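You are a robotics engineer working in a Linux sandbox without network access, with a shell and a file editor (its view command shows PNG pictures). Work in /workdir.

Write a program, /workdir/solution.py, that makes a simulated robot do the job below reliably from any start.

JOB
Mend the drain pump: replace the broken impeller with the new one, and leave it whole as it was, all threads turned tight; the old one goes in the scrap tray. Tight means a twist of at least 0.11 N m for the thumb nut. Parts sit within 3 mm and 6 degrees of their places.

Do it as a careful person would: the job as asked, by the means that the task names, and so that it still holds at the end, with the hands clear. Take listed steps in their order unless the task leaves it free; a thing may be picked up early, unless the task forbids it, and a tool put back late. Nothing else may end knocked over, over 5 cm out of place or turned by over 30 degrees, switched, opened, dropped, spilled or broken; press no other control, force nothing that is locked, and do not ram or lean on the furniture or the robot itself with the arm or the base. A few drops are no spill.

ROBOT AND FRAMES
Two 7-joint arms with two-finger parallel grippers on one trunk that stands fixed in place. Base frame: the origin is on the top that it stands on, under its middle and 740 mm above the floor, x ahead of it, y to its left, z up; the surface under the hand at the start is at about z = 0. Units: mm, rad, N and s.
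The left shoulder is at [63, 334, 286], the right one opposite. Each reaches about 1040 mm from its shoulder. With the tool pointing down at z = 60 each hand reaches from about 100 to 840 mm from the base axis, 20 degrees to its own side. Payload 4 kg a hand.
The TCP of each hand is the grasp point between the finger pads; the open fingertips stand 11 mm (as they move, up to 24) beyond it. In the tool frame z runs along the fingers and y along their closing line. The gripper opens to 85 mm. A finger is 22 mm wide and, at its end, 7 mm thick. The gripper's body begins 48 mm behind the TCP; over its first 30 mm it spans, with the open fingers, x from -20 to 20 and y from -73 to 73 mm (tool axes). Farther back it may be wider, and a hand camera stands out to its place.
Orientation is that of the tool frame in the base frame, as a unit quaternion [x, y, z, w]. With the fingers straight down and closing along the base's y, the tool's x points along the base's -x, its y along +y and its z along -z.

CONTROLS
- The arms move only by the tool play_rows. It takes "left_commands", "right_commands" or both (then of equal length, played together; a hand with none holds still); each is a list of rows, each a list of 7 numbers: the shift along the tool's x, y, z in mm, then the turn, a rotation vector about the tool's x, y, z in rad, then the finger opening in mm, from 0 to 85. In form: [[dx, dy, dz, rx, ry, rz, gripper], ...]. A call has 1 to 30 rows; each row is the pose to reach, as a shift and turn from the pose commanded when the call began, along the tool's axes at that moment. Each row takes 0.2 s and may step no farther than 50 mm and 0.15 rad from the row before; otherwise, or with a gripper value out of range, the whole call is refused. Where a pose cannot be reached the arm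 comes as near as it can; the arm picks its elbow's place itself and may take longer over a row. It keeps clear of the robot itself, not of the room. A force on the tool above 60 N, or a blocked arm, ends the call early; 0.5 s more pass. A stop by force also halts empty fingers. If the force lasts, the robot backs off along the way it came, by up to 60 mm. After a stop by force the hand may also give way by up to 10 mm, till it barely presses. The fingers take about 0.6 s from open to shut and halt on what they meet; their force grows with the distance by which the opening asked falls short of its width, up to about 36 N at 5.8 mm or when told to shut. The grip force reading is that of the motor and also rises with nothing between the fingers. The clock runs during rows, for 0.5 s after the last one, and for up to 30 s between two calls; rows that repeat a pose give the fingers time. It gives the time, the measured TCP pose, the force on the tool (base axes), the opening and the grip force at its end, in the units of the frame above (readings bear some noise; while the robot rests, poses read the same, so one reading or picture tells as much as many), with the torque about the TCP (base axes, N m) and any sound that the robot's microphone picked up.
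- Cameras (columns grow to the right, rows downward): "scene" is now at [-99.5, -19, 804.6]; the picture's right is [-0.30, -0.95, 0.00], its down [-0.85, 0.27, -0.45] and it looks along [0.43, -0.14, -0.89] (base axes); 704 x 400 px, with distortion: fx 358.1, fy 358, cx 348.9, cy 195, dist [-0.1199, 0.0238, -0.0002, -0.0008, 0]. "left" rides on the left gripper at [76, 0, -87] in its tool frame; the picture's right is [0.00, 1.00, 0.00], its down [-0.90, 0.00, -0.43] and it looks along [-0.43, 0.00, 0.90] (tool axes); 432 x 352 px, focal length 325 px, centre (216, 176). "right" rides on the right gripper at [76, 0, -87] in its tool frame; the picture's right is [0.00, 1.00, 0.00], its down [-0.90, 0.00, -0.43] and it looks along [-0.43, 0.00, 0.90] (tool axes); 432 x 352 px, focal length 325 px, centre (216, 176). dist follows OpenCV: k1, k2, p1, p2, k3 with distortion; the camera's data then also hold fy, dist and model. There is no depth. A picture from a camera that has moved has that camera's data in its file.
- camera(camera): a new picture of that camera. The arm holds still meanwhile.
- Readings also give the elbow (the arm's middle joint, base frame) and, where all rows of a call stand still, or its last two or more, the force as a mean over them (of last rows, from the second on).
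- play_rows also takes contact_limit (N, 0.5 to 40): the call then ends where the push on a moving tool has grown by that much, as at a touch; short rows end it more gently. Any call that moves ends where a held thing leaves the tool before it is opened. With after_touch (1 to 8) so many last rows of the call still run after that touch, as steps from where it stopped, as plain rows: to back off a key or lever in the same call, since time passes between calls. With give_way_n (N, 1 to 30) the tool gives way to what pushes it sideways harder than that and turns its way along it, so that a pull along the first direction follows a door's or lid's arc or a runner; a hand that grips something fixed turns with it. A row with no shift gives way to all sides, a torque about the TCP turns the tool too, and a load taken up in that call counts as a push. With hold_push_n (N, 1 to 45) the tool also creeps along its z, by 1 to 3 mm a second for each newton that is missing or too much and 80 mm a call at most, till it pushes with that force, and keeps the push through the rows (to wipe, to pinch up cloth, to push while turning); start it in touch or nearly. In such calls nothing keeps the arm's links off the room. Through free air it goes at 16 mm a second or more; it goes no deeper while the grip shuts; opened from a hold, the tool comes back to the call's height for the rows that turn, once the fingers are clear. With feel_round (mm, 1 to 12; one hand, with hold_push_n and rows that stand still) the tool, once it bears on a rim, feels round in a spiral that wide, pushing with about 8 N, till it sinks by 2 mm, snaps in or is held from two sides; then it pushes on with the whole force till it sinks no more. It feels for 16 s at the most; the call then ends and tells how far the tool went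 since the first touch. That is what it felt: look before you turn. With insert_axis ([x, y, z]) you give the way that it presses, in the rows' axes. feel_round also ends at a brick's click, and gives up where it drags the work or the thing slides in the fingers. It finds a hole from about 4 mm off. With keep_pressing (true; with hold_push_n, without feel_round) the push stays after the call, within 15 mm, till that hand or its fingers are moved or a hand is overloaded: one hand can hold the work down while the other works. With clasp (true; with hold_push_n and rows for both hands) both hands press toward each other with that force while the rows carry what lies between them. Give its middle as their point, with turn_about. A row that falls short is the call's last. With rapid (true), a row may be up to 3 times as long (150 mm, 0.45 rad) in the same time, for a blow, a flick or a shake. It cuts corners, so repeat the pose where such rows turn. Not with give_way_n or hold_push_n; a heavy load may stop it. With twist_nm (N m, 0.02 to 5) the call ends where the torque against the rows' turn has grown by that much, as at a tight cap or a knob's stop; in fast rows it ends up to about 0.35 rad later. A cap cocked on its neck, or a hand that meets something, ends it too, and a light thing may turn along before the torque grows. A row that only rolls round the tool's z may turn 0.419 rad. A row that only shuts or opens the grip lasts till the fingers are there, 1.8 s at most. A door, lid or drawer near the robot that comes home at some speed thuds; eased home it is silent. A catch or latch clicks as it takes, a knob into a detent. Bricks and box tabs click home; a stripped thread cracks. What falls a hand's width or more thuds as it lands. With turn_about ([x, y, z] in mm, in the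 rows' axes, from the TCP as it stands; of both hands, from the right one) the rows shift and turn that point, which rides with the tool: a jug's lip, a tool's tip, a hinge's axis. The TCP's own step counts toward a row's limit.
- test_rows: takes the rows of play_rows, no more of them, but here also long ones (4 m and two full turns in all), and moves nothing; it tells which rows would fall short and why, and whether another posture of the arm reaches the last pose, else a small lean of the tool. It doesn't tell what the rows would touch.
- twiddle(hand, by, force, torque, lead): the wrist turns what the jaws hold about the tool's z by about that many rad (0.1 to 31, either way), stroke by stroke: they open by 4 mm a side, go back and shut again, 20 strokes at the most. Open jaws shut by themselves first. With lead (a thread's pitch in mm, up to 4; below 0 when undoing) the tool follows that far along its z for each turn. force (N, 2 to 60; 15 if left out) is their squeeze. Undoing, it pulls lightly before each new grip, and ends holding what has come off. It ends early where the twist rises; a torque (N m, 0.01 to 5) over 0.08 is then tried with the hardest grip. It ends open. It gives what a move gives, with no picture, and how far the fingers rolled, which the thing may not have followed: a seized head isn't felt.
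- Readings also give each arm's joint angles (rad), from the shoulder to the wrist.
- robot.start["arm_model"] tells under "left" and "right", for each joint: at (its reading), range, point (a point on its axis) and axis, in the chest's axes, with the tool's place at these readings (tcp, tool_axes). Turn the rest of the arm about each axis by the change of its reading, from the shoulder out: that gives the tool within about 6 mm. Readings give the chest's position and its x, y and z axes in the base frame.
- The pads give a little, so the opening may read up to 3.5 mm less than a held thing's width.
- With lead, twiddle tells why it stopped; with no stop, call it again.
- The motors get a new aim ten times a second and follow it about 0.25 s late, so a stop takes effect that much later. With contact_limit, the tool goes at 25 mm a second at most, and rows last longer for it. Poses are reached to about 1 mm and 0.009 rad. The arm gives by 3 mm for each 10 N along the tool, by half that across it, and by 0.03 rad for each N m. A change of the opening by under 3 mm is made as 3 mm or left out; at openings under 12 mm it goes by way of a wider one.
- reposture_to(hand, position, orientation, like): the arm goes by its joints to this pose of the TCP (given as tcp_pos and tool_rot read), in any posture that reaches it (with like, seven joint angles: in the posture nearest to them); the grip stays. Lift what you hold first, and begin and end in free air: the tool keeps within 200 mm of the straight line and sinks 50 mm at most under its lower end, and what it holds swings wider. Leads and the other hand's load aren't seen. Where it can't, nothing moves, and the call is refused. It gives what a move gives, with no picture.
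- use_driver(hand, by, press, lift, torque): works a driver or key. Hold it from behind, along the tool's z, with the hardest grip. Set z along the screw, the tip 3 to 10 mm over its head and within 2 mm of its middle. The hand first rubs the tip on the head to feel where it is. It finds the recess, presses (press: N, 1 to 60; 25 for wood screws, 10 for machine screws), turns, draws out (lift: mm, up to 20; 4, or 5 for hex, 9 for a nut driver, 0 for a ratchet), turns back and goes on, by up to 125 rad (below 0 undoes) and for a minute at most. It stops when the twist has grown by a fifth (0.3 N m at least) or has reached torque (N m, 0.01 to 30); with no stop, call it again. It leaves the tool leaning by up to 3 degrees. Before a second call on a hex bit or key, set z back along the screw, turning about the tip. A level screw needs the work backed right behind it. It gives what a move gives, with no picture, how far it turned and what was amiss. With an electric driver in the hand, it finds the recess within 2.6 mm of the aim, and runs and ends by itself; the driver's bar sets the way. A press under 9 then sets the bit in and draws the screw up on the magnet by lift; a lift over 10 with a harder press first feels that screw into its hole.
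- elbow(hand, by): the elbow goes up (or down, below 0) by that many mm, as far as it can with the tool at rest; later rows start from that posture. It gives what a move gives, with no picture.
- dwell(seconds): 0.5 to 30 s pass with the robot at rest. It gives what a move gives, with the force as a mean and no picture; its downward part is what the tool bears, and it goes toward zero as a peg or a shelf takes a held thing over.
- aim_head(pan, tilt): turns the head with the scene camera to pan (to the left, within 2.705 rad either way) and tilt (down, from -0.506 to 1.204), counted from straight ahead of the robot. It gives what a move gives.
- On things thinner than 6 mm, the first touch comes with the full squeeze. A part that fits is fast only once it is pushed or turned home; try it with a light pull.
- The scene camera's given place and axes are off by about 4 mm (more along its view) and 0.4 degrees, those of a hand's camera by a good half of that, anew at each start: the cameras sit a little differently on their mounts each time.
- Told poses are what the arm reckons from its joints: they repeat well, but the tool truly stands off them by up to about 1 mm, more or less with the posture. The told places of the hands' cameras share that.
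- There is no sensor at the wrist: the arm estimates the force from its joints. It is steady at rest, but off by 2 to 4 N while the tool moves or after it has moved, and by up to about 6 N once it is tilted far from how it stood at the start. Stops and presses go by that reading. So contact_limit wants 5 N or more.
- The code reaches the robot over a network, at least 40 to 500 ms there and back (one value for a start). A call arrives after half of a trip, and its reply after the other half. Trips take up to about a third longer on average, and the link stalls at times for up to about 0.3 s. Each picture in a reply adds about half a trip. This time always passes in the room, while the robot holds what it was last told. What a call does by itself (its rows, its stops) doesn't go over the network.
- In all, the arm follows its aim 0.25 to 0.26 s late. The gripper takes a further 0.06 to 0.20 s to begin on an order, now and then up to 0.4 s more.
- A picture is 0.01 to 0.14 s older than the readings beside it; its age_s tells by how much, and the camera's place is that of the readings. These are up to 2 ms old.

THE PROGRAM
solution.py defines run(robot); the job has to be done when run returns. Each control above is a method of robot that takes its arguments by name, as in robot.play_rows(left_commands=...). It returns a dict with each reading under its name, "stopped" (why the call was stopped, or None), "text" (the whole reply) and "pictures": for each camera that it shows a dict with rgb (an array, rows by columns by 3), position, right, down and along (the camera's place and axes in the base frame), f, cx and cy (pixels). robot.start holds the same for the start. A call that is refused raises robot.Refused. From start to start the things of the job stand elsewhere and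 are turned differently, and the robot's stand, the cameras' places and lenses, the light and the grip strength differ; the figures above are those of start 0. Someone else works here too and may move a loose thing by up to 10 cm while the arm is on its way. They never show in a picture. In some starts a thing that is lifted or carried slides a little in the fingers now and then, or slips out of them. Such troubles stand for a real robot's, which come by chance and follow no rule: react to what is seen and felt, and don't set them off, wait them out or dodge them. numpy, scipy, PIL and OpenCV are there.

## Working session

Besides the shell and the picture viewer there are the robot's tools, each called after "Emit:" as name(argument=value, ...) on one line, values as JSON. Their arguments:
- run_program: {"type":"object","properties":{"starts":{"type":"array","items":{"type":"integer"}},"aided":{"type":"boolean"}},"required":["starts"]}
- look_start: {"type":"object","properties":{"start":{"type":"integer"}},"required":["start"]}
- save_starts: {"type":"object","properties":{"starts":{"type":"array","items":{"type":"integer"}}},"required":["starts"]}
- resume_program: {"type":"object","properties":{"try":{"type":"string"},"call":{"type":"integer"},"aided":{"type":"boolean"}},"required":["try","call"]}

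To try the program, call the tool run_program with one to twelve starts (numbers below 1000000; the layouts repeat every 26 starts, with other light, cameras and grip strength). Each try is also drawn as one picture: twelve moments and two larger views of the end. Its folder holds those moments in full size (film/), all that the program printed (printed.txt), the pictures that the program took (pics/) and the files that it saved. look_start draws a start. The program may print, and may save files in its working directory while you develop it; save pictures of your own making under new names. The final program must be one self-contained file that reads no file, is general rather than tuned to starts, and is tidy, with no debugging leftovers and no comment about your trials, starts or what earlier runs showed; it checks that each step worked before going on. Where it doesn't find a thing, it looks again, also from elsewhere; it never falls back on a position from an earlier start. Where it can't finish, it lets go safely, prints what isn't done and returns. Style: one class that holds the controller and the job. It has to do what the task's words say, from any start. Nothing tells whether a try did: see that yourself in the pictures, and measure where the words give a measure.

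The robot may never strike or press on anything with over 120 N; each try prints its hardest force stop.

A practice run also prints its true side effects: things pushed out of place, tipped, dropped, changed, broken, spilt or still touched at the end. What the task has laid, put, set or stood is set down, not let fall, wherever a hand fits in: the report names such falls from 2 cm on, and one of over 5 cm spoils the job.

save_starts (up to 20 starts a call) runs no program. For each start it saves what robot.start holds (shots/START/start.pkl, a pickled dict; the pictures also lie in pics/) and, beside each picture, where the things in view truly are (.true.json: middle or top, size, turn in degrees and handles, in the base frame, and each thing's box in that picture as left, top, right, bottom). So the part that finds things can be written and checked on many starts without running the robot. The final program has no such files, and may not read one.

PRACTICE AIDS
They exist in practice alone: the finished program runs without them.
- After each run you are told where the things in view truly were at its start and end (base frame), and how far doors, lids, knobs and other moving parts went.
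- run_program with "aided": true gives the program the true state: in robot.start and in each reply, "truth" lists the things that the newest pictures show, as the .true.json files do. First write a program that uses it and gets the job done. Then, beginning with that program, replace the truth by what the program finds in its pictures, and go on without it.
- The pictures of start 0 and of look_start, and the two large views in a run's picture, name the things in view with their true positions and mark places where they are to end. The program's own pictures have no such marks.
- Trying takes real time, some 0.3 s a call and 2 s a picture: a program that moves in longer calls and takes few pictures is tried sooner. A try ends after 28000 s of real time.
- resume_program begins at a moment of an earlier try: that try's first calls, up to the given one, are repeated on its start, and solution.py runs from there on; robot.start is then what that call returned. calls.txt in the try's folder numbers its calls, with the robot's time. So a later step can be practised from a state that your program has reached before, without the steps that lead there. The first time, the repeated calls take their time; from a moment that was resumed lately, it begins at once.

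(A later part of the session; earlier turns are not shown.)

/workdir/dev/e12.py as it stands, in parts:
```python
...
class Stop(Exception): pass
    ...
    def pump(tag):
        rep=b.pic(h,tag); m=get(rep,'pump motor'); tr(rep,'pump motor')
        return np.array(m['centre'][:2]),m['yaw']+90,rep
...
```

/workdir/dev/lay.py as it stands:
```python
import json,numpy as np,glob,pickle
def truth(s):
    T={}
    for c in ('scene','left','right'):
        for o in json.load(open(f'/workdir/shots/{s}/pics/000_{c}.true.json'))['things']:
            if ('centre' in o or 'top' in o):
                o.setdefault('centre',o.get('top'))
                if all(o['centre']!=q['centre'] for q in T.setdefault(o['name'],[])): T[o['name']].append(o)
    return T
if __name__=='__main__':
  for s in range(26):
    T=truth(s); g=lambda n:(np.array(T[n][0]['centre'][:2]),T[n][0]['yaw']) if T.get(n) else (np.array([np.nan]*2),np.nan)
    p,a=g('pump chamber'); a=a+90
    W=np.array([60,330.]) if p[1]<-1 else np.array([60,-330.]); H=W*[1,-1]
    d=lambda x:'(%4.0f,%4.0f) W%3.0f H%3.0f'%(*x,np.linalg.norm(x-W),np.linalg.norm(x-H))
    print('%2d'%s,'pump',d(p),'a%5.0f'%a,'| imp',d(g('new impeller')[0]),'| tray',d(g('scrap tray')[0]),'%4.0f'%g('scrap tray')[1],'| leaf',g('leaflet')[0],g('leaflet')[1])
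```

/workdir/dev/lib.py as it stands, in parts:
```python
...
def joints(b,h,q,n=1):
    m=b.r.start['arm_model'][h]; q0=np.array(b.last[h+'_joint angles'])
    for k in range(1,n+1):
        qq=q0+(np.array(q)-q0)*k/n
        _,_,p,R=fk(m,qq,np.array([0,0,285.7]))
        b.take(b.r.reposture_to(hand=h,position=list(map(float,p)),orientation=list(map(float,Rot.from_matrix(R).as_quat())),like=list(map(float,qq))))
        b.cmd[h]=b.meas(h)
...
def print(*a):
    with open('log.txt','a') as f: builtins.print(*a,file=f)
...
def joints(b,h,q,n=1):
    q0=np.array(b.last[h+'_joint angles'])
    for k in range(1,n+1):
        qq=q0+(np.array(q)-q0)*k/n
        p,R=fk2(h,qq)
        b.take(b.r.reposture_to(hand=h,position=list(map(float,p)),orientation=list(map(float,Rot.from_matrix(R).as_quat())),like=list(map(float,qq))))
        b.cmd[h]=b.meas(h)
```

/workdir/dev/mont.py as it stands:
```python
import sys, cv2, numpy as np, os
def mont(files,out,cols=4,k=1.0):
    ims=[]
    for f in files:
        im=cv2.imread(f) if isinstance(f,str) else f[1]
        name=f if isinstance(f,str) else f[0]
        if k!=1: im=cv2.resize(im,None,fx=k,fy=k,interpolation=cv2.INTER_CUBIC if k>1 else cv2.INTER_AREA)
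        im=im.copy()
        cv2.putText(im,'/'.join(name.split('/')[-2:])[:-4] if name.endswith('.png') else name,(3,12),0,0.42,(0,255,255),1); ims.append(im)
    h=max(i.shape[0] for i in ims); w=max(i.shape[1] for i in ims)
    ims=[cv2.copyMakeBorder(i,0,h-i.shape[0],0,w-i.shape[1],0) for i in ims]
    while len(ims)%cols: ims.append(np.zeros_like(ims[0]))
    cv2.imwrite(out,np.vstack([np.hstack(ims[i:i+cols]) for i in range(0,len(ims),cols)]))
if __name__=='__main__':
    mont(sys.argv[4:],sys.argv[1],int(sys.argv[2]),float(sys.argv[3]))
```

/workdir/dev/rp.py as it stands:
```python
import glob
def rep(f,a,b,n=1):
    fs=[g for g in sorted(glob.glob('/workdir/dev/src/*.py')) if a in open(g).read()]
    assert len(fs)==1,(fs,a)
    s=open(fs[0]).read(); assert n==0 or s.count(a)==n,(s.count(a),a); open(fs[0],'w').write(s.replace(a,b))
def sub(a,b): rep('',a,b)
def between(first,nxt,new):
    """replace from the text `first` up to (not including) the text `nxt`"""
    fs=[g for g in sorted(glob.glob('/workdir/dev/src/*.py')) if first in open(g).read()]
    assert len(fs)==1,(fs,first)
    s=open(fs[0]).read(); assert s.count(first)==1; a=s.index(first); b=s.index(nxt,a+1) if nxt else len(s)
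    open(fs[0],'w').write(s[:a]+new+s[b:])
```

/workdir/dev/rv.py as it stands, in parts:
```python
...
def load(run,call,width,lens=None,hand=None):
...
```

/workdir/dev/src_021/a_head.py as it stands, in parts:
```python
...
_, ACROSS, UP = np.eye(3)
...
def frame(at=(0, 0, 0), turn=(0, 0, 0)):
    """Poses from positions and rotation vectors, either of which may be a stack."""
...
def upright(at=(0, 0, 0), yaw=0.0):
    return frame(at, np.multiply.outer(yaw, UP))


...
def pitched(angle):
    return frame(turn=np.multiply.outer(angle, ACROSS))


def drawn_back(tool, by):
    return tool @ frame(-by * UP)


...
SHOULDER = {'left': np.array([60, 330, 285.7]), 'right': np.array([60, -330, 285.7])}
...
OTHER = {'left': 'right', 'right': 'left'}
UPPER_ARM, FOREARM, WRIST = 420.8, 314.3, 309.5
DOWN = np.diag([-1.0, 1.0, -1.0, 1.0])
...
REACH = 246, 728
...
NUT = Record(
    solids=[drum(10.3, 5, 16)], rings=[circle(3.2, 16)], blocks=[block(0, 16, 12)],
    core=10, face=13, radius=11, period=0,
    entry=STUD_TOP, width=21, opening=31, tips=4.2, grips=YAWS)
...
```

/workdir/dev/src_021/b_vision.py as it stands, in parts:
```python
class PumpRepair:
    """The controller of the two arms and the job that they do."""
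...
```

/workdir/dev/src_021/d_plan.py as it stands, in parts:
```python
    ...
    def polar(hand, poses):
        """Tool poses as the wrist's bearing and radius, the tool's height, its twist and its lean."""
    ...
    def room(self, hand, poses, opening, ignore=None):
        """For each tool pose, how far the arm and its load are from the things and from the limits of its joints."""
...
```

```bash
cd /workdir/dev; cat mock.py
```

```text
"""offline stand-in for the robot: kinematics, crude contact, flat rendering"""
from tv import *
import lay, lib, traceback
class Refused(Exception): pass
COL=dict(pump=(70,68,72),tray=(190,50,45),old=(150,100,45),new=(225,222,210),chamber=(140,135,140),cover=(215,205,185),nut=(40,80,160))
class Mock:
    Refused=Refused
    def __init__(m,s,seed=0,mover=None,slip=None):
        m.rng=np.random.default_rng(seed+s); st=pickle.load(open(f'/workdir/shots/{s}/start.pkl','rb')); T=lay.truth(s)
        m.w=PumpRepair(Record(start=st)); w=m.w; m.st=st
        g=lambda n:tpose(T[n][0])
        w.pump.pose=g('pump chamber'); w.pump.pose[2,3]=0; w.new.pose=g('new impeller'); w.tray.pose=g('scrap tray'); w.tray.pose[2,3]=0; w.new.pose[2,3]=0
        L=g('leaflet') if 'leaflet' in T else upright((-195,190*np.sign(w.pump.pose[1,3]),0),np.pi)
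        m.leaf=L@frame((-96,0,0)); m.leaf[2,3]=0
        c,h,r=block(0,305,1,(0,210)); m.true_fix=[(m.leaf@pitched(LEAFLET.slope)@c,h,r)]
        for at in (1485,0),(0,1930):
            c,h,r=block(0,1500,0,(1000,1000),at); m.true_fix.append((w.pump.pose@c,h,r))
        w.fixtures=m.true_fix
        m.T={h:frame(st[h+'_tcp_pos'],Rotation.from_quat(st[h+'_tool_rot']).as_rotvec()) for h in SIDE}
        m.q={h:np.array(st[h+'_joint angles']) for h in SIDE}; m.g={h:85. for h in SIDE}; m.head=st['head pan, tilt']; m.t=0; m.held={h:None for h in SIDE}
        for p in w.things:
            if p.place=='pump': p.pose=w.pump.pose@p.seat; p.place='table'; p.on=True
            else: p.on=False
            p.thread=6.5 if p.shape is NUT else 0
        m.lens={h:frame(m.rng.normal(0,[1,1,2.5]),m.rng.normal(0,.003,3)) for h in SIDE}
        m.mover=mover; m.slip=slip; m.minroom=99; m.where=None; m.calls=0; m.pics=0; m.notes=[]; m.grasps=0; m.lean=0
        m.start=dict(m.read(),pictures=dict(scene=m.render('scene')))
    def note(m,*a): m.notes.append('%.0f '%m.t+' '.join(map(str,a)))
    def read(m,stopped=None):
        m.calls+=1; r=dict(time=m.t,stopped=stopped,text='',pictures={}); r['head pan, tilt']=list(m.head)
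        for h in SIDE:
            r[h+'_tcp_pos']=list(m.T[h][:3,3]); r[h+'_tool_rot']=list(Rotation.from_matrix(m.T[h][:3,:3]).as_quat()); r[h+'_joint angles']=list(m.q[h]); r[h+'_gripper_width']=m.g[h]; r[h+'_elbow']=[0,0,600]; r[h+'_force']=[0,0,0]; r[h+'_moment']=[0,0,0]
        return r
    def render(m,cam):
        w=m.w
        if cam=='scene':
            told=upright((-100,-19,805),m.head[0])@pitched(np.pi/2+m.head[1])@upright(yaw=-np.pi/2); C=told@frame(m.rng.normal(0,2,3),m.rng.normal(0,.004,3)); f,W,H=358,704,400
        else: told=m.T[cam]@CAMERA; C=told@m.lens[cam]; f,W,H=325,432,352
        k=2; im=np.zeros((H*k,W*k,3),np.uint8); im[:]=(150,105,60); ctr=np.array([W/2,H/2])
        def px(P):
            l=(P-C[:3,3])@C[:3,:3]
            if (l[:,2]<20).any():
                a,b=l[l[:,2]>=20],l[l[:,2]<20]
                if not len(a): return None
                t=(a[:,None,2]-20)/(a[:,None,2]-b[None,:,2]); l=np.r_[a,(a[:,None]+t[...,None]*(b[None]-a[:,None])).reshape(-1,3)]
            return ((f*l[:,:2]/l[:,2:]+ctr)*k-.5).clip(-30000,30000)
        def fill(P,c):
            u=px(P)
            if u is not None: cv2.fillConvexPoly(im,cv2.convexHull(np.round(u*16).astype(np.int32)),tuple(float(x) for x in np.clip(c,0,255)),cv2.LINE_8,4)
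        fill(carry(w.pump.pose,np.array([(x,y,0.) for x in(-245,480) for y in(-620,620)])),(160,175,120))
        items=[(5,carry(m.leaf,bar(0,193,420,0,2)),(215,205,185),0),(100,carry(m.leaf@pitched(LEAFLET.slope),bar(0,1,420,0,305)),(235,230,215),0)]
        for p in w.things:
            key='nut' if p.shape is NUT else [n for n in COL if n!='nut' and getattr(w,n) is p][0]; c=np.array(COL[key],float)
            for i,sd in enumerate(p.shape.solids):
                P=carry(p.pose,sd); cc=np.array((200,200,205.)) if key=='pump' and i==0 else np.array((170,160,150.)) if key=='pump' and i>1 else c
                items.append((P[:,2].max()*(key!='tray')+1e-3,P,cc*(.8-.07*(i%3)),0))
                if key!='tray': items.append((P[:,2].max()+.01,P[sd[:,2]>sd[:,2].max()-.01],cc*(1-.1*(i%2)),0))
            for i,rg in enumerate(sorted(p.shape.rings,key=lambda r:-np.ptp(r[:,0]))):
                P=carry(p.pose,rg); small=np.ptp(rg[:,0])<25 and len(rg)>8 and abs(np.ptp(rg[:,0])-13.8)>1
                items.append((P[:,2].max()*(key!='tray')+.02+.001*i,P,c*(.45 if small else 1.1),0))
        for h in SIDE: items.append((300,drum(47,0,340,SHOULDER[h][:2]),(225,222,220),0))
        items.append((150,drum(50,0,150),(70,72,95),0))
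        if cam in SIDE: items+=[(900,carry(m.T[cam],s*(0.9,1,1)+(0,np.sign(s[0,1])*1.5,-1.5)),(35,33,30),0) for s in w.fingers(m.g[cam])]
        for z,P,c,_ in sorted(items,key=lambda i:i[0]): fill(P,c)
        im=cv2.resize(im,(W,H),interpolation=cv2.INTER_AREA); m.pics+=1; m.lastim=im
        return dict(rgb=im,position=told[:3,3],right=told[:3,0],down=told[:3,1],along=told[:3,2],f=f,cx=W/2,cy=H/2)
    def camera(m,camera): m.t+=.5; return dict(pictures={camera:m.render(camera)},text='')
    def aim_head(m,pan,tilt): m.head=[pan,tilt]; m.t+=2; return m.read()
    def check(m,h,T):
        w=m.w; w.held=None; th=w.things; w.things=[]; w.fixtures=m.true_fix; r=w.room(h,T[None],m.g[h])[0]
        pts=carry(T,w.balls(m.g[h])[:,:3]); sz=w.balls(m.g[h])[:,3]; best=99
        for c,half,rad in m.true_fix:
            b=abs((pts-c[:3,3])@c[:3,:3])-half; best=min(best,(norm(b.clip(0),axis=1)-rad-sz).min())
        w.things=th
        if best<m.minroom: m.minroom=best; m.where=(h,T[:3,3].round(),round(m.t))
    def reach(m,h,T):
        d=norm(drawn_back(T,WRIST)[:3,3]-SHOULDER[h])
        w=m.w; w.held=None; b=w.balls(m.g[h]); pts=carry(T,b[:,:3]); col=min((norm(pts[:,:2]-s[:2],axis=1)-b[:,3]+1000*(pts[:,2]>380)).min() for s in SHOULDER.values())
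        return 243<d<734 and col>58
    def reposture_to(m,hand,position,orientation,like):
        m.T[hand]=frame(position,Rotation.from_quat(orientation).as_rotvec()); m.q[hand]=np.array(like); m.t+=2; m.check(hand,m.T[hand]); return m.read()
    def test_rows(m,**kw):
        (k,rows),=kw.items(); h=k.split('_')[0]; assert len(rows)<=30; m.t+=.3
        bad=[i+1 for i,r in enumerate(rows) if not m.reach(h,m.T[h]@frame(r[:3],r[3:6]))]
        return dict(text=f'would fall short: row {bad[0]}' if bad else 'every row is in reach')
    def support(m,p):
        w=m.w; P=p.pose; low=p.shape.radius*np.sin(tilt_of(P))
        if apart(P,w.pump.pose)<75:
            seats=[n.seat for n in w.nuts] if p.shape is NUT else [p.seat]; S=w.pump.pose@min(seats,key=lambda s:apart(P,w.pump.pose@s))
            e=apart(P,S)+(50*abs((yaw_of(P)-yaw_of(S)+np.pi)%TURN-np.pi) if p.shape.period==TURN else 0)
            if e<1.5 or P[2,3]<p.shape.entry-1: return (102-min(p.thread,6) if p.shape is NUT else S[2,3]),S
            return p.shape.entry,None
        return (4 if apart(P,w.tray.pose)<30 else 0)+low,None
    def play_rows(m,contact_limit=None,**kw):
        (k,rows),=kw.items(); h=k.split('_')[0]; w=m.w
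        if not 1<=len(rows)<=30: raise Refused('rows')
        prev=np.zeros(6)
        for r in rows:
            d=np.array(r[:6])-prev; prev=np.array(r[:6])
            if norm(d[:3])>50 or norm(d[3:])>(.419 if norm(d[3:5])<1e-6 else .15) or not 0<=r[6]<=85: raise Refused(f'step {d}')
        T0=m.T[h]; noise=frame(m.rng.normal(0,.3,3)*(norm(rows[-1][:2])>1e-9)); stopped=None; prev=np.zeros(6)
        for r in rows:
            T=noise@T0@frame(r[:3],r[3:6]); roll=r[5]-prev[5]; m.t+=max(.2,abs(roll)/1.15,norm(np.array(r[:3])-prev[:3])/25 if contact_limit else 0); prev=np.array(r[:6])
            if not m.reach(h,T): m.note('out of reach',h,T[:3,3]); continue
            m.T[h]=T; m.check(h,T); p=m.held[h]
            if p is w.cover and p.on and all(n.thread>0 for n in w.nuts):
                D=T@p.hold@inv(p.pose); D=w.standing(D@w.pump.pose)@inv(w.pump.pose)
                for o in w.things:
                    if o.on or o is w.pump: o.pose=D@o.pose
            elif p is not None:
                if p.shape is NUT and p.on and abs(roll)>.01 and norm(r[:2])<1e-9:
                    p.thread=float(np.clip(p.thread+roll/TURN,0,6.5)); p.pose[2,3]=102-min(p.thread,6); p.hold=inv(T)@p.pose
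                elif p.shape is NUT and p.thread>0 and (T@p.hold)[2,3]>p.pose[2,3]+2: stopped='force'; m.note('pulled threaded nut',p.thread); break
                else:
                    p.pose=T@p.hold; z,S=m.support(p); p.on=S is not None and p.pose[2,3]<p.shape.entry
                    if p.pose[2,3]<z-.01:
                        m.T[h]=raised(T,z-p.pose[2,3]); p.pose=m.T[h]@p.hold; p.on=S is not None
                        if contact_limit: stopped='the force on the tool changed by as much as was asked'; break
                    if m.slip is not None and m.slip==m.grasps and apart(p.pose,w.pump.pose)>130 and p.pose[2,3]>40:
                        m.slip=None; m.note('SLIP',p.name); p.pose=w.standing(p.pose); m.held[h]=None; m.g[h]=0; stopped='the held thing left the tool'; break
            if r[6]>m.g[h]+1 and p is not None:
                m.held[h]=None; z,S=m.support(p)
                if p.pose[2,3]-z>3: m.note('fall',p.name,p.pose[2,3]-z)
                p.pose=upright((*(p.pose if S is None else S)[:2,3],z-p.shape.radius*np.sin(tilt_of(p.pose))*(S is None)),yaw_of(S if S is not None and p.shape.period==TURN else p.pose))
            if m.held[h] is None:
                if abs(r[6]-m.g[h])>3: m.t+=.6
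                was=m.g[h]; m.g[h]=r[6]
                if r[6]<was-1:
                    for p in w.things[2:]:
                        hold=inv(T)@p.pose; gp=hold@frame(p.shape.tips*UP+6*UP); tip=np.interp(p.shape.width,*FINGERTIP)-6
                        if r[6]<p.shape.width<was+1 and abs(gp[0,3])<8 and abs(gp[1,3])<(was-p.shape.width)/2+.5 and abs(gp[2,3]-tip)<9:
                            if not(p.shape is NUT and p.on): hold[1,3]=0; m.grasps+=1; m.lean=max(m.lean,np.degrees(tilt_of(T)))
                            p.hold=hold; m.held[h]=p; m.g[h]=p.shape.width; break
            if m.mover is not None and m.held[h] is None:
                p=w.things[m.mover]
                if not p.on and apart(p.pose,T)<30 and T[2,3]<75 and m.g[h]>p.shape.width+3 and r[2]>0:
                    for _ in range(200):
                        a=m.rng.uniform(0,TURN); N=frame((90*np.cos(a),90*np.sin(a),0))@p.pose; l=(inv(w.pump.pose)@N)[:2,3]; lf=(inv(m.leaf)@N)[:2,3]; R=p.shape.radius
                        if all(apart(N,o.pose)>R+o.shape.radius+8 for o in w.things if o is not p) and l[0]>-235+R and abs(l[1])<600-R and l[0]<470-R and min(norm(N[:2,3]-s[:2]) for s in [*SHOULDER.values(),np.zeros(3)])>R+75 and not(-R<lf[0]<193+R and abs(lf[1])<210+R):
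                            p.pose=N; m.note('MOVED',p.name,N[:2,3]); break
                    m.mover=None
        m.t+=.8
        try: m.q[h]=lib.ik(h,m.T[h][:3,3],m.T[h][:3,:3])
        except Exception: pass
        if not np.isfinite(m.q[h]).all(): m.q[h]=np.nan_to_num(m.q[h])
        return m.read(stopped)
    def twiddle(m,hand,by,force,torque,lead):
        p=min(m.w.nuts,key=lambda n:apart(n.pose,m.T[hand])); d=min(by,(6.5-p.thread)*TURN+.1); p.thread=min(6.5,p.thread+d/TURN); p.pose[2,3]=102-min(6,p.thread); m.T[hand]=m.T[hand]@upright(yaw=d); m.g[hand]=31; m.t+=8
        m.q[hand]=lib.ik(hand,m.T[hand][:3,3],m.T[hand][:3,:3])
        return dict(m.read('the twist at the wrist rose to the torque asked for' if d<by else None),**{'fingers rolled':d})
def one(s,**kw):
    m=Mock(s,**kw); j=PumpRepair(m); t=time.time(); log=[]
    for name in 'use find lay pick remove install discard spin tighten recover calibrate shift_pump'.split():
        def wrap(f,name=name):
            def g(*a):
                if name!='use' or a[0]!=j.hand: log.append('%s%s'%(name,''.join(':'+(x.name.split()[-1][:4] if hasattr(x,'name') else str(x)[:5] if not isinstance(x,np.ndarray) else str((x-j.pump.pose)[:2,3].round())) for x in a)))
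                return f(*a)
            return g
        setattr(j,name,wrap(getattr(j,name)))
    fr=j.free_rolls; arcs=[]
    def g():
        r=fr(); arcs.append(int(np.degrees(r[1]-r[0]))); return r
    j.free_rolls=g
    try: j.run()
    except Exception: traceback.print_exc()
    w=m.w; ok=all(p.on for p in w.things[3:]) and apart(w.old.pose,w.tray.pose)<15 and all(n.thread>6.4 for n in w.nuts)
    print(s,'OK' if ok else 'FAIL','sim %.0f real %.0f calls %d pics %d minroom %.0f lean %.0f'%(m.t,time.time()-t,m.calls,m.pics,m.minroom,m.lean),m.where if m.minroom<25 else '','arcs',arcs[:3],m.notes[:8],'\n   ',' '.join(l for l in log if not l.startswith(('spin','tighten')))[:900],flush=True)
    if not ok: cv2.imwrite(f'/workdir/dev/mock{s}.png',m.lastim[...,::-1])
    return m,j
if __name__=='__main__':
    for a in sys.argv[1:]:
        v=[int(x) if x else None for x in a.split(',')]+[None,None]
        one(v[0],mover=v[1],slip=v[2])
```

```bash
cd /workdir/dev; grep -h -B0 -A1 "elbow" ../runs/007_start0/calls.txt | head -5 | cut -c1-200; cat > t16.py <<'E'
from tv import *
import re,lay
for run in sys.argv[1:]:
    s=int(run.split('start')[1])%26
    st=pickle.load(open('/workdir/shots/0/start.pkl','rb')); j=PumpRepair(Record(start=dict(st)))
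    last=None; name=''
    for l in open(run+'/log.txt'):
        m=re.search(r'rec pump True \((\S+) (\S+) \S+ y(\S+)',l)
        if m: j.pump.pose=upright((float(m[1]),float(m[2]),0),np.radians(float(m[3])))
        m=re.search(r'#(\d+) t\d+ (?:play|twid|elbo) (.).*?\((\S+) (\S+) (\S+) y(\S+) t(\S+)\)',l)
        if m: last=m
        if '> spin' in l: name=' '.join(l.split()[3:6])
        if '> tighten' in l: name=''
        m=re.search(r'free_rolls = \[(\S+),(\S+)\]',l)
        if m and name:
            x,y,z,yaw=map(float,last.groups()[2:6]); h={'l':'left','r':'right'}[last[2]]
            P=upright((x,y,z),np.radians(yaw))@DOWN; tw=j.polar(h,P)[3]
            a,b=float(m[1]),float(m[2]); rolls=np.linspace(a,b,40)
            r=j.room(h,P@upright(yaw=rolls),NUT.opening,j.pump)
            if r.min()<8:
                full=np.radians(np.arange(45,316,15)); rf=j.room(h,P@upright(yaw=tw-full),NUT.opening,j.pump)
                print(run[-8:],name,h[0],'d=%.0f'%norm(P[:2,3]-SHOULDER[OTHER[h]][:2]),'twist %d..%d'%(np.degrees(tw-b),np.degrees(tw-a)),'min %.1f'%r.min(),rf.round().astype(int).clip(-99,30))
E
python t16.py ../runs/021_* ../runs/020_* | cut -c1-200
```

```text
11 15.0 s elbow
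12 15.1 s test_rows
start118 nut 2 7.30 r d=147 twist 47..256 min 3.6 [ 4 30 30 30 30 30 30 30 30 29 30 30 22 11  4  4  6 17  4]
start118 nut 2 -5.70 r d=148 twist 47..252 min 5.2 [ 4 30 30 30 30 30 30 30 30 30 30 30 21 11  5  5  6 17  4]
_start12 nut 3 7.30 l d=138 twist 160..311 min 0.5 [ 4 22 28 23  6 -4 -5 -5  4 20 29 22 20 22 28 30 30 30  4]
_start12 nut 3 -5.70 l d=136 twist 159..312 min -1.8 [ 4 20 26 21  4 -6 -6 -7  3 18 27 21 18 20 26 30 30 30  4]
start176 nut 3 7.30 r d=143 twist 47..185 min 3.5 [ 4 30 30 30 26 25 29 30 21  7  0  0  2 14 30 30 26 25  4]
start176 nut 3 -5.70 r d=142 twist 47..185 min 2.8 [ 4 30 30 30 26 24 27 30 18  6 -1 -1  1 12 29 30 26 24  4]
_start18 nut 2 7.30 r d=147 twist 47..257 min 3.7 [ 4 30 30 30 30 30 30 30 30 30 30 30 21 11  4  4  7 18  4]
_start18 nut 2 -5.70 r d=147 twist 48..253 min 4.0 [ 4 30 30 30 30 30 30 30 30 29 30 30 19 10  4  4  6 18  4]
start190 nut 2 7.30 r d=135 twist 47..213 min -3.1 [ 4 30 30 30 30 24 18 17 20 27 15  0 -8 -8 -6  6 23 24  4]
start232 nut 2 7.30 r d=148 twist 47..256 min 4.1 [ 4 30 30 30 30 30 30 30 30 30 30 30 22 11  4  4  7 18  4]
start232 nut 2 -5.70 r d=149 twist 47..311 min 5.1 [ 4 30 30 30 30 30 30 30 30 30 30 30 21 11  5  6  8 19  4]
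start232 nut 2 -4.10 r d=149 twist 47..312 min 5.4 [ 4 30 30 30 30 30 30 30 30 30 30 30 21 12  6  6  8 19  4]
_start30 nut 2 7.30 r d=148 twist 47..312 min 3.9 [ 4 30 30 30 30 30 30 30 30 30 30 30 21 11  4  4  7 18  4]
_start30 nut 2 -5.70 r d=147 twist 48..252 min 3.6 [ 4 30 30 30 30 30 30 30 30 29 30 30 18  9  3  3  6 18  4]
_start58 nut 3 7.30 l d=148 twist 47..312 min 4.5 [ 4 18  7  5  5 12 22 30 30 30 30 30 30 30 30 30 30 30  4]
_start58 nut 3 -5.70 l d=148 twist 47..312 min 4.6 [ 4 18  7  5  5 11 20 30 30 30 30 30 30 30 30 30 30 30  4]
_start88 nut 2 7.29 r d=149 twist 48..312 min 5.0 [ 4 30 30 30 30 30 30 30 30 30 30 30 23 13  5  5  8 19  4]
_start88 nut 2 -5.70 r d=148 twist 47..312 min 4.7 [ 4 30 30 30 30 30 30 30 30 30 30 30 20 11  5  5  7 19  4]
0_start0 nut 3 7.30 l d=134 twist 161..312 min -0.5 [ 4 19 25 17  0 -9 -9 -8  3 19 24 18 16 19 25 30 30 30  4]
0_start0 nut 3 -5.70 l d=133 twist 166..312 min 3.9 [  4  18  24  15  -1 -10 -10  -9   2  17  23  17  15  18  24  30  30  30   4]
_start13 nut 2 7.30 l d=143 twist 170..312 min 1.2 [ 4 25 26 30 30 13  2  0  0  7 21 30 28 25 26 30 30 30  4]
_start13 nut 2 -5.70 l d=143 twist 170..311 min 0.8 [ 4 25 26 30 30 13  2 -1 -1  7 18 30 28 25 26 30 30 30  4]
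_start18 nut 2 7.30 r d=148 twist 48..257 min 3.9 [ 4 30 30 30 30 30 30 30 30 30 30 30 21 11  4  4  7 18  4]
_start19 nut 3 7.31 l d=147 twist 48..312 min 3.8 [ 4 18  7  4  4 11 21 30 30 30 30 30 30 30 30 30 30 30  4]
_start19 nut 3 -5.70 l d=147 twist 48..312 min 3.6 [ 4 18  6  4  4 10 19 30 30 30 30 30 30 30 30 30 30 30  4]
0_start2 nut 3 7.30 l d=148 twist 48..312 min 4.7 [ 4 19  7  5  5 12 22 30 30 30 30 30 30 30 30 30 30 30  4]
0_start2 nut 3 -5.70 l d=148 twist 102..312 min 4.1 [ 4 18  7  4  4 10 19 30 30 30 30 30 30 30 30 30 30 30  4]
_start25 nut 2 7.30 r d=147 twist 47..252 min 3.6 [ 4 30 30 30 30 30 30 30 30 29 30 30 21 10  3  3  6 17  4]
_start25 nut 2 -5.70 r d=147 twist 47..254 min 3.6 [ 4 30 30 30 30 30 30 30 30 29 30 30 19 10  4  4  6 18  4]
0_start5 nut 3 7.30 l d=147 twist 107..311 min 4.4 [ 4 18  6  4  4 11 21 30 30 30 30 30 30 30 30 30 30 30  4]
0_start5 nut 3 -5.70 l d=148 twist 102..312 min 4.0 [ 4 18  7  4  4  9 18 30 30 30 30 30 30 30 30 30 30 30  4]
0_start8 nut 2 7.30 r d=136 twist 47..209 min -1.5 [ 4 30 30 30 30 23 19 19 23 28 12 -2 -8 -8 -3 11 29 23  4]
0_start9 nut 3 7.30 l d=136 twist 161..311 min 0.1 [ 4 21 27 21  5 -6 -6 -6  3 19 27 21 19 21 27 30 30 30  4]
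0_start9 nut 3 -5.70 l d=136 twist 161..311 min -0.4 [ 4 20 26 20  4 -6 -7 -7  3 18 27 20 18 20 26 30 30 30  4]
```

```bash
cd /workdir; grep -n -i "elbow" runs/007_start0/solution.py | head; head -c 2500 runs/007_start0/printed.txt
```

```text
110:    b.move(h,[*c,330],D(-sg*-60)); b.move(h,[*c,200],D(d+180)); b.show(h,'over'); print(b.last[h+'_joint angles'],b.last[h+'_elbow'])
111:    b.take(robot.elbow(hand=h,by=200)); b.show(h,'elbow'); print(b.last[h+'_joint angles'],b.last[h+'_elbow']); b.cmd[h]=(b.cmd[h][0],D(d+180))
parked t 7.3 real 10 p [ 158.7 -198.2  986. ] d [0. 0. 0.] yaw 150.2 F [-0.5, 0.3, 0.7] M [-0.25, 0.57, 0.19] w 85.3 0.1 q7 -2.375  []
[0.874, -0.555, 0.023, 0.81, -0.065, 1.194, -2.375]
over t 14.2 real 18 p [ 160.2 -200.   200. ] d [0.2 0.  0. ] yaw 100.9 F [1.3, 2.1, 0.8] M [-0.42, 0.06, 0.11] w 85.3 0.1 q7 0.051  []
[1.438, 0.63, 0.103, 1.321, -0.068, 1.197, 0.051] [98.0, 85.1, 624.9]
elbow t 15.0 real 20 p [ 160.1 -199.9  200. ] d [0.1 0.1 0. ] yaw 100.7 F [1.3, 2.1, 0.4] M [-0.41, 0.08, 0.11] w 85.3 0.0 q7 0.054  ['left hand out of reach, approached as far as the arm can: row 1']
[1.438, 0.63, 0.103, 1.319, -0.068, 1.199, 0.054] [98.0, 85.1, 624.9]
[50, 0] 198 123 1 ok
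[50, 0] 198 123 -1 ok
[50, 0] 198 160 1 ok
[50, 0] 198 160 -1 ok
[-21, 45] 192 123 1 ok
[-21, 45] 192 123 -1 ok
[-21, 45] 192 160 1 ok
[-21, 45] 192 160 -1 ok
[-21, -45] 116 123 1 ([0, 10, 20, 30, 40, 50, 60, 70, 80, 90, 100, 110, 120, 130, 140, 150, 160], 'the arm would meet the other arm')
[-21, -45] 116 123 -1 ([0, -10, -20, -30, -40, -50, -60, -70, -80, -90, -100, -110, -120, -130, -140, -150, -160], 'the arm would meet the other arm')
[-21, -45] 116 160 1 ([0, 10, 20, 30, 40, 50, 60, 70, 80, 90, 100, 110, 120, 130, 140, 150, 160], 'the arm would meet the other arm')
[-21, -45] 116 160 -1 ([0, -10, -20, -30, -40, -50, -60, -70, -80, -90, -100, -110, -120, -130, -140, -150, -160], 'the arm would meet the other arm')
[0, 0] 164 123 1 ok
[0, 0] 164 123 -1 ok
[0, 0] 164 160 1 ok
[0, 0] 164 160 -1 ok
 t 24.2 real 39 p [ 159.3 -200.2  184.8] d [-0.7 -0.2 -0.2] yaw 30.6 F [0.5, 0.9, 0.5] M [-0.16, 0.06, 0.1] w 85.3 0.2 q7 1.117  []
```

```bash
cd /workdir/dev; python - <<'E'
from rp import *
between('''    def room(self, hand, poses''','''        bent = inv(elbow) @ poses''','''    def elbows(self, hand, poses):
        """For each tool pose, the frame of the forearm when the elbow stands highest."""
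        bearing, radius = self.polar(hand, poses)[:, :2].T
        rise = drawn_back(poses, WRIST)[:, 2, 3] - SHOULDER[hand][2]
        span = np.hypot(radius, rise).clip(*REACH)
        lift = np.arctan2(radius, rise) - np.arccos((UPPER_ARM ** 2 + span ** 2 - FOREARM ** 2) / (2 * UPPER_ARM * span))
        bend = np.arccos((span ** 2 - UPPER_ARM ** 2 - FOREARM ** 2) / (2 * UPPER_ARM * FOREARM))
        return upright(SHOULDER[hand], bearing) @ pitched(lift) @ frame(UPPER_ARM * UP) @ pitched(bend)

    def room(self, hand, poses, opening, ignore=None):
        """For each tool pose, how far the arm and its load are from the things and from the limits of its joints."""
        elbow, wrist = self.elbows(hand, poses), drawn_back(poses, WRIST)[:, :3, 3]
        bearing, span = self.polar(hand, poses)[:, 0], norm(wrist - SHOULDER[hand], axis=1)
''')
E
cat > t17.py <<'E'
from tv import *
import re
st=pickle.load(open('/workdir/shots/0/start.pkl','rb')); j=PumpRepair(Record(start=dict(st)))
for run in sys.argv[1:]:
    out=[]
    for l in open(run+'/log.txt'):
        m=re.search(r'#(\d+) t\d+ (?:play|twid|elbo) (.).*?\((\S+) (\S+) (\S+) y(\S+) t(\S+)\).* q3,7 (\S+) \S+ E(\S+),(\S+),(\S+)',l)
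        if not m: continue
        x,y,z,yaw,t,q3,*E=map(float,m.groups()[2:]); h={'l':'left','r':'right'}[m[2]]
        if t>1: continue
        e=j.elbows(h,(upright((x,y,z),np.radians(yaw))@DOWN)[None])[0,:3,3]
        out.append((e[2]-E[2],norm(e-E),abs(q3),int(m[1])))
    o=np.array(out); print(run[-12:],'sunk',np.percentile(o[:,0],[0,50,90,99,100]).round(),'off',np.percentile(o[:,1],[50,90,99,100]).round(),o[o[:,1].argmax()].round(1),(o[:,0]>30).sum(),(o[:,1]>120).sum(),(o[:,1]>150).sum())
E
python t17.py ../runs/021_* ../runs/020_*
```

```text
/021_start11 sunk [-2.  4. 24. 47. 48.] off [ 42. 115. 159. 162.] [ 47.6 162.4   0.9 340. ] 26 26 16
021_start118 sunk [-3.  3. 12. 42. 43.] off [ 37.  73. 141. 143.] [ 42.4 143.    0.8 457. ] 8 8 0
/021_start12 sunk [-2.  2. 20. 25. 25.] off [ 36. 101. 116. 117.] [ 25.4 117.5   0.7 389. ] 0 0 0
021_start146 sunk [-1.  7. 17. 23. 26.] off [ 64. 100. 110. 122.] [ 23.4 122.    0.7 416. ] 0 2 0
021_start176 sunk [-1.  3. 35. 61. 62.] off [ 39. 142. 183. 184.] [ 61.3 183.5   1.  411. ] 36 36 16
/021_start18 sunk [-2.  4. 24. 35. 37.] off [ 43.  93. 125. 128.] [ 37.1 127.7   0.8 359. ] 23 18 0
021_start190 sunk [-1.  2. 21. 35. 36.] off [ 28. 100. 136. 138.] [ 36.3 138.4   0.8 174. ] 11 10 0
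021_start232 sunk [ -2.   6. 124. 212. 246.] off [ 48. 207. 380. 412.] [246.2 412.2   1.9 412. ] 50 50 48
s/021_start3 sunk [-1.  4. 18. 21. 26.] off [ 50. 100. 109. 121.] [ 25.6 120.8   0.7 440. ] 0 1 0
/021_start30 sunk [ -0.  21.  54. 116. 142.] off [ 98. 159. 238. 276.] [142.1 276.2   1.2 207. ] 100 83 49
/021_start58 sunk [-3.  3. 17. 38. 39.] off [ 37.  91. 130. 132.] [ 38.9 131.9   0.8 427. ] 8 8 0
/021_start88 sunk [-4.  1. 18. 27. 28.] off [ 24.  80. 111. 115.] [ 27.2 114.6   0.7 453. ] 0 0 0
s/020_start0 sunk [-2.  2. 19. 23. 27.] off [ 30.  99. 114. 116.] [ 26.8 116.2   0.7 447. ] 0 0 0
/020_start11 sunk [-2. 12. 26. 28. 28.] off [ 80. 119. 122. 122.] [ 28.2 122.3   0.7  65. ] 0 2 0
/020_start12 sunk [-2.  2. 20. 21. 22.] off [ 12. 100. 101. 101.] [ 21.1 101.5   0.6  75. ] 0 0 0
/020_start13 sunk [-6.  3. 21. 46. 47.] off [ 42. 111. 158. 160.] [ 46.7 160.4   0.9 411. ] 17 27 8
/020_start18 sunk [-2.  3. 12. 28. 29.] off [ 37.  75. 113. 130.] [ 16.6 130.3   0.9 313. ] 0 1 0
/020_start19 sunk [-3.  2. 17. 20. 22.] off [21. 90. 96. 97.] [21.6 96.7  0.6 52. ] 0 0 0
s/020_start2 sunk [-3.  2. 18. 20. 21.] off [ 20.  91.  99. 101.] [ 20.8 100.9   0.6 422. ] 0 0 0
/020_start25 sunk [-3.  3. 14. 43. 45.] off [ 33.  75. 141. 144.] [ 44.6 144.    0.8 429. ] 8 8 0
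s/020_start3 sunk [-1.  2. 19. 21. 22.] off [ 22. 100. 109. 109.] [ 22.  109.4   0.7  45. ] 0 0 0
s/020_start5 sunk [-3.  2. 16. 24. 26.] off [ 20.  83. 104. 105.] [ 25.8 105.1   0.7 440. ] 0 0 0
s/020_start8 sunk [-4.  3. 26. 52. 53.] off [ 38. 111. 170. 171.] [ 53.2 170.8   0.9 333. ] 16 26 13
s/020_start9 sunk [-2.  3. 19. 31. 32.] off [ 32. 100. 120. 121.] [ 31.1 121.1   0.8 412. ] 6 4 0
```

```bash
cd /workdir; grep -n -B14 -A14 "passed its limit" runs/021_start18/log.txt | cut -c1-210; echo; for r in runs/021_* runs/020_*; do awk -v r=$r '/> pick new impeller/{on=1} /> install|> lay/{on=0} on&&/ n1  /{print r, $0}' $r/log.txt | cut -c1-130; done
```

```text
407- > find new impeller  t819 real 2293
408-      #289 t822 play r n7  (201.9 -4.0 199.6 y-149.9 t0.4) F [ 0.3 -1.6  3.7] Mz-0.04 w85.1 q3,7 0.7 -0.4 E50,-211,689  
409-     go_over = (202.7 -3.9 200.0 y-150.0 t0.0) 
410-      #290 camera right
411-     lies_in_tray = False 
412-     rec new impeller True (196.8 -41.3 -0.0 y-14.7 t0.0) true (197.0 -41.0 0.0 y-75.0 t0.0) 0.02 0.46 0.09 0.05 0.07 0.13
413-> pick new impeller  t822 real 2298
414-      #292 t828 play r n15  (196.1 -39.8 79.3 y-74.6 t0.2) F [-0.6  0.7  1.9] Mz0.03 w54.1 q3,7 0.4 1.1 E95,-152,665  
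415-     go_over = (196.8 -41.3 23.5 y-74.7 t0.0) 
416-      #293 camera right
417-     rec new impeller True (197.6 -41.0 -0.0 y-14.9 t0.0) true (197.0 -41.0 0.0 y-75.0 t0.0) 0.60
418-      #294 t831 play r n8 cl8 (196.6 -41.4 22.5 y-75.0 t0.1) F [-1.1  1.1  1.3] Mz0.00 w54.1 q3,7 0.2 1.1 E133,-104,632  
419-      #295 t833 play r n1 cl8 (196.5 -41.3 22.6 y-75.0 t0.1) F [-1.6  1.6  2.1] Mz-0.05 w54.1 q3,7 0.2 1.1 E133,-104,632  
420-     reach_for = True 
421:      #296 t835 play r n1  (196.4 -41.3 23.8 y-74.8 t0.2) F [-1.8 -1.0  5.0] Mz-0.09 w40.0 q3,7 0.2 1.1 E132,-104,633 STOP stopped in row 1 (right hand): the force on the tool passed its limit at 60 N (the 
422-     take = True 
423-      #297 t836 play r n2  (196.4 -41.0 78.6 y-74.8 t0.1) F [-0.5 -0.2  1.3] Mz-0.04 w40.0 q3,7 0.3 1.0 E98,-153,664  stops so far: 1, the hardest at 60 N
424-> install new impeller  t836 real 2320
425-      #299 t839 play r n11  (185.2 240.8 160.2 y-104.3 t0.2) F [0.3 0.2 1.4] Mz-0.02 w40.0 q3,7 0.5 0.2 E60,-26,577  stops so far: 1, the hardest at 60 N
426-     go_over = (184.6 240.3 86.9 y-104.2 t0.1) 
427-      #300 camera right
428-     hold new impeller (-0.2 0.1 26.2 y-59.9 t0.8) at (185.2 240.3 134.0 y-44.4 t0.9) true (184.0 241.0 134.0 y-104.0 t0.0) 0.44 0.54 0.29 0.53 0.17 0.33 0.54 0.52 0.54 0.28 0.36 0.54 0.51 0.38 0.31 0.35
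429-     rec pump True (184.5 240.7 -0.0 y-44.0 t0.0) true (184.0 241.0 0.0 y-44.0 t0.0) 0.84
430- > enter new impeller (0.0 0.0 64.0 y-0.0 t0.0)  t839 real 2331
431-      #301 t843 play r n6 cl8 (183.7 239.9 112.8 y-103.8 t0.5) F [-2.1 -0.8  3.6] Mz-0.08 w40.0 q3,7 0.5 0.2 E55,-13,561  stops so far: 1, the hardest at 60 N
432-      #302 camera right
433-     hold new impeller (-0.2 0.1 30.8 y-59.9 t0.6) at (184.8 239.8 82.6 y-43.9 t0.3) true (184.0 240.0 82.0 y-104.0 t0.0) 0.44 0.55 0.27 0.55 0.19 0.33 0.55 0.28 0.55 0.32 0.32 0.55 0.54 0.38 0.32 0.34
434-     rec pump True (184.8 240.6 -0.0 y-44.1 t0.0) true (184.0 241.0 0.0 y-44.0 t0.0) 0.85
435-      #303 t846 play r n3  (184.2 241.3 111.3 y-103.8 t0.5) F [-1.4  1.4  2.7] Mz-0.12 w40.0 q3,7 0.5 0.2 E56,-11,561  stops so far: 1, the hardest at 60 N

runs/021_start11       #260 t696 play r n1  (-1.4 208.9 23.8 y-27.8 t0.1) F [ 0.6 -3.1  1.4] Mz0.01 w40.0 q3,7 -0.5 0.6 E112,0,540
runs/021_start118       #276 t751 play r n1  (89.5 86.0 23.5 y-95.6 t0.3) F [ 0.3 -2.1 -0.5] Mz-0.07 w40.6 q3,7 -0.1 -0.2 E114,-64
runs/021_start12       #249 t691 play r n1  (-3.1 -501.0 25.2 y75.3 t15.0) F [-0.6 -0.1 -2.1] Mz-0.23 w39.9 q3,7 2.4 -0.9 E-151,-5
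runs/021_start12       #271 t739 play l n1  (344.5 169.9 24.7 y179.0 t0.5) F [-0.7 -1.4  3.8] Mz-0.08 w39.9 q3,7 0.2 -0.2 E251,194
runs/021_start146       #215 t718 play l n1  (41.6 -148.2 23.2 y19.7 t0.4) F [ 2.9 -0.1 -0.4] Mz-0.06 w40.8 q3,7 -0.2 0.9 E102,32,
runs/021_start176       #242 t670 play r n1  (243.1 327.9 22.6 y-156.3 t0.3) F [1.3 1.6 2.0] Mz-0.14 w40.8 q3,7 0.0 -0.9 E166,44,4
runs/021_start18       #272 t789 play r n1  (36.4 232.5 26.3 y117.0 t22.0) F [-1.4  0.0  3.4] Mz-0.21 w40.0 q3,7 0.4 -1.6 E13,-26,
runs/021_start18       #283 t812 play r n1  (196.1 -39.2 23.4 y165.1 t0.3) F [-1.4 -1.2  2.2] Mz0.03 w40.5 q3,7 0.4 -0.7 E95,-86,6
runs/021_start18       #296 t835 play r n1  (196.4 -41.3 23.8 y-74.8 t0.2) F [-1.8 -1.0  5.0] Mz-0.09 w40.0 q3,7 0.2 1.1 E132,-104
runs/021_start190       #289 t774 play r n1  (143.5 54.3 23.0 y-20.9 t0.4) F [0.0 0.0 0.9] Mz-0.07 w40.7 q3,7 -0.2 1.1 E163,-85,61
runs/021_start232       #245 t670 play r n1  (97.2 150.8 23.6 y-78.6 t0.4) F [ 1.9 -1.8 -0.2] Mz-0.08 w40.8 q3,7 -0.2 0.0 E133,-38
runs/021_start3       #224 t663 play l n1  (90.2 -241.7 26.5 y42.5 t29.3) F [0.6 1.2 1.5] Mz0.14 w40.0 q3,7 -0.3 1.7 E208,41,554  
runs/021_start3       #237 t692 play l n1  (299.5 -55.5 24.4 y105.0 t0.4) F [-1.2  1.5  4.0] Mz0.18 w40.0 q3,7 0.1 0.4 E199,85,598
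runs/021_start30       #238 t691 play r n1  (80.7 69.7 23.9 y-111.6 t0.0) F [-0.9  0.1  1.7] Mz0.05 w40.1 q3,7 -0.4 -0.9 E165,-71,
runs/021_start58       #239 t683 play l n1  (234.5 -363.4 24.3 y145.8 t7.9) F [0.3 0.7 0.2] Mz0.07 w40.0 q3,7 0.1 -0.8 E132,-53,44
runs/021_start58       #251 t705 play l n1  (286.3 -146.2 24.6 y105.1 t0.0) F [1.3 0.1 0.5] Mz0.21 w40.0 q3,7 -0.1 0.1 E216,55,564
runs/021_start88       #268 t724 play r n1  (-3.9 156.6 24.0 y-100.1 t0.2) F [-0.6 -0.5 -1.7] Mz-0.02 w40.4 q3,7 0.0 -0.3 E25,-34,
runs/021_start88       #279 t738 play r n1  (1.2 155.9 24.9 y-100.2 t0.5) F [-0.2  1.0 -0.4] Mz-0.16 w40.0 q3,7 0.0 -0.3 E27,-33,5
runs/020_start0       #241 t662 play l n1  (270.9 -98.1 23.3 y-142.4 t0.5) F [ 0.7 -0.2  0.9] Mz-0.01 w40.7 q3,7 0.4 -1.3 E120,30,
runs/020_start13       #236 t710 play l n1  (106.3 158.9 26.0 y105.4 t22.0) F [-1.6 -0.7  1.7] Mz-0.23 w40.0 q3,7 -0.1 -0.1 E148,9
runs/020_start13       #248 t735 play l n1  (225.2 -146.5 24.6 y165.1 t0.3) F [0.3 0.5 1.4] Mz-0.23 w40.0 q3,7 0.1 -0.9 E142,36,57
runs/020_start18       #357 t898 play r n1  (129.0 -7.3 421.0 y-102.2 t0.3) F [-1.1  0.8  2.0] Mz-0.15 w85.1 q3,7 -0.1 -0.0 E71,-3
runs/020_start19       #244 t704 play r n1  (335.8 -525.7 23.7 y147.4 t0.2) F [-0.4 -2.5  0.7] Mz0.12 w39.9 q3,7 0.2 0.4 E273,-444
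runs/020_start19       #267 t745 play l n1  (500.3 -182.6 24.4 y135.6 t0.3) F [-0.5 -1.8 -2.4] Mz0.11 w39.9 q3,7 0.2 0.0 E298,27,4
runs/020_start2       #252 t673 play l n1  (331.3 -406.6 26.5 y138.5 t22.3) F [-1.6  0.2  1.6] Mz0.20 w40.0 q3,7 0.3 -0.6 E136,-57
runs/020_start2       #263 t692 play l n1  (420.1 -265.4 24.6 y135.0 t0.1) F [-1.3  0.0  0.6] Mz0.16 w40.0 q3,7 0.1 -0.2 E261,-10,
runs/020_start25       #245 t662 play r n1  (-1.2 108.5 24.0 y-78.1 t0.5) F [1.6 1.2 0.0] Mz0.01 w40.0 q3,7 -0.1 -0.1 E49,-51,600 
runs/020_start3       #223 t648 play l n1  (5.5 -242.0 24.1 y-15.5 t0.4) F [-0.9  2.0  1.6] Mz0.18 w40.0 q3,7 0.1 1.9 E7,-3,537  
runs/020_start5       #246 t741 play l n1  (343.0 -363.2 24.8 y105.0 t8.3) F [2.3 0.3 1.6] Mz0.08 w40.0 q3,7 0.1 0.2 E213,-40,413 
runs/020_start5       #257 t762 play l n1  (211.6 -370.7 24.5 y74.7 t0.2) F [1.8 0.2 3.8] Mz0.14 w40.0 q3,7 -0.0 0.5 E151,-66,391 
runs/020_start8       #255 t692 play r n1  (144.0 56.6 24.2 y-21.0 t0.2) F [-0.9  0.5  2.9] Mz-0.02 w0.0 q3,7 -0.3 1.0 E186,-91,60
runs/020_start8       #258 t696 play r n1  (143.3 54.8 77.6 y-20.9 t0.2) F [-0.9  1.1  0.1] Mz-0.01 w54.5 q3,7 -0.4 1.0 E181,-132,
runs/020_start8       #265 t707 play r n1  (90.1 52.0 22.7 y-141.4 t0.3) F [0.1 0.2 0.6] Mz0.13 w40.8 q3,7 -0.0 -0.9 E96,-76,620  
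runs/020_start9       #252 t715 play l n1  (166.5 -326.3 25.0 y157.8 t7.7) F [ 1.5 -0.5  0.5] Mz0.01 w40.0 q3,7 0.2 -0.9 E128,-56,
runs/020_start9       #265 t740 play l n1  (299.9 139.3 22.6 y149.7 t0.4) F [ 0.9 -0.2  0.3] Mz0.02 w40.8 q3,7 0.2 0.2 E228,169,63
```

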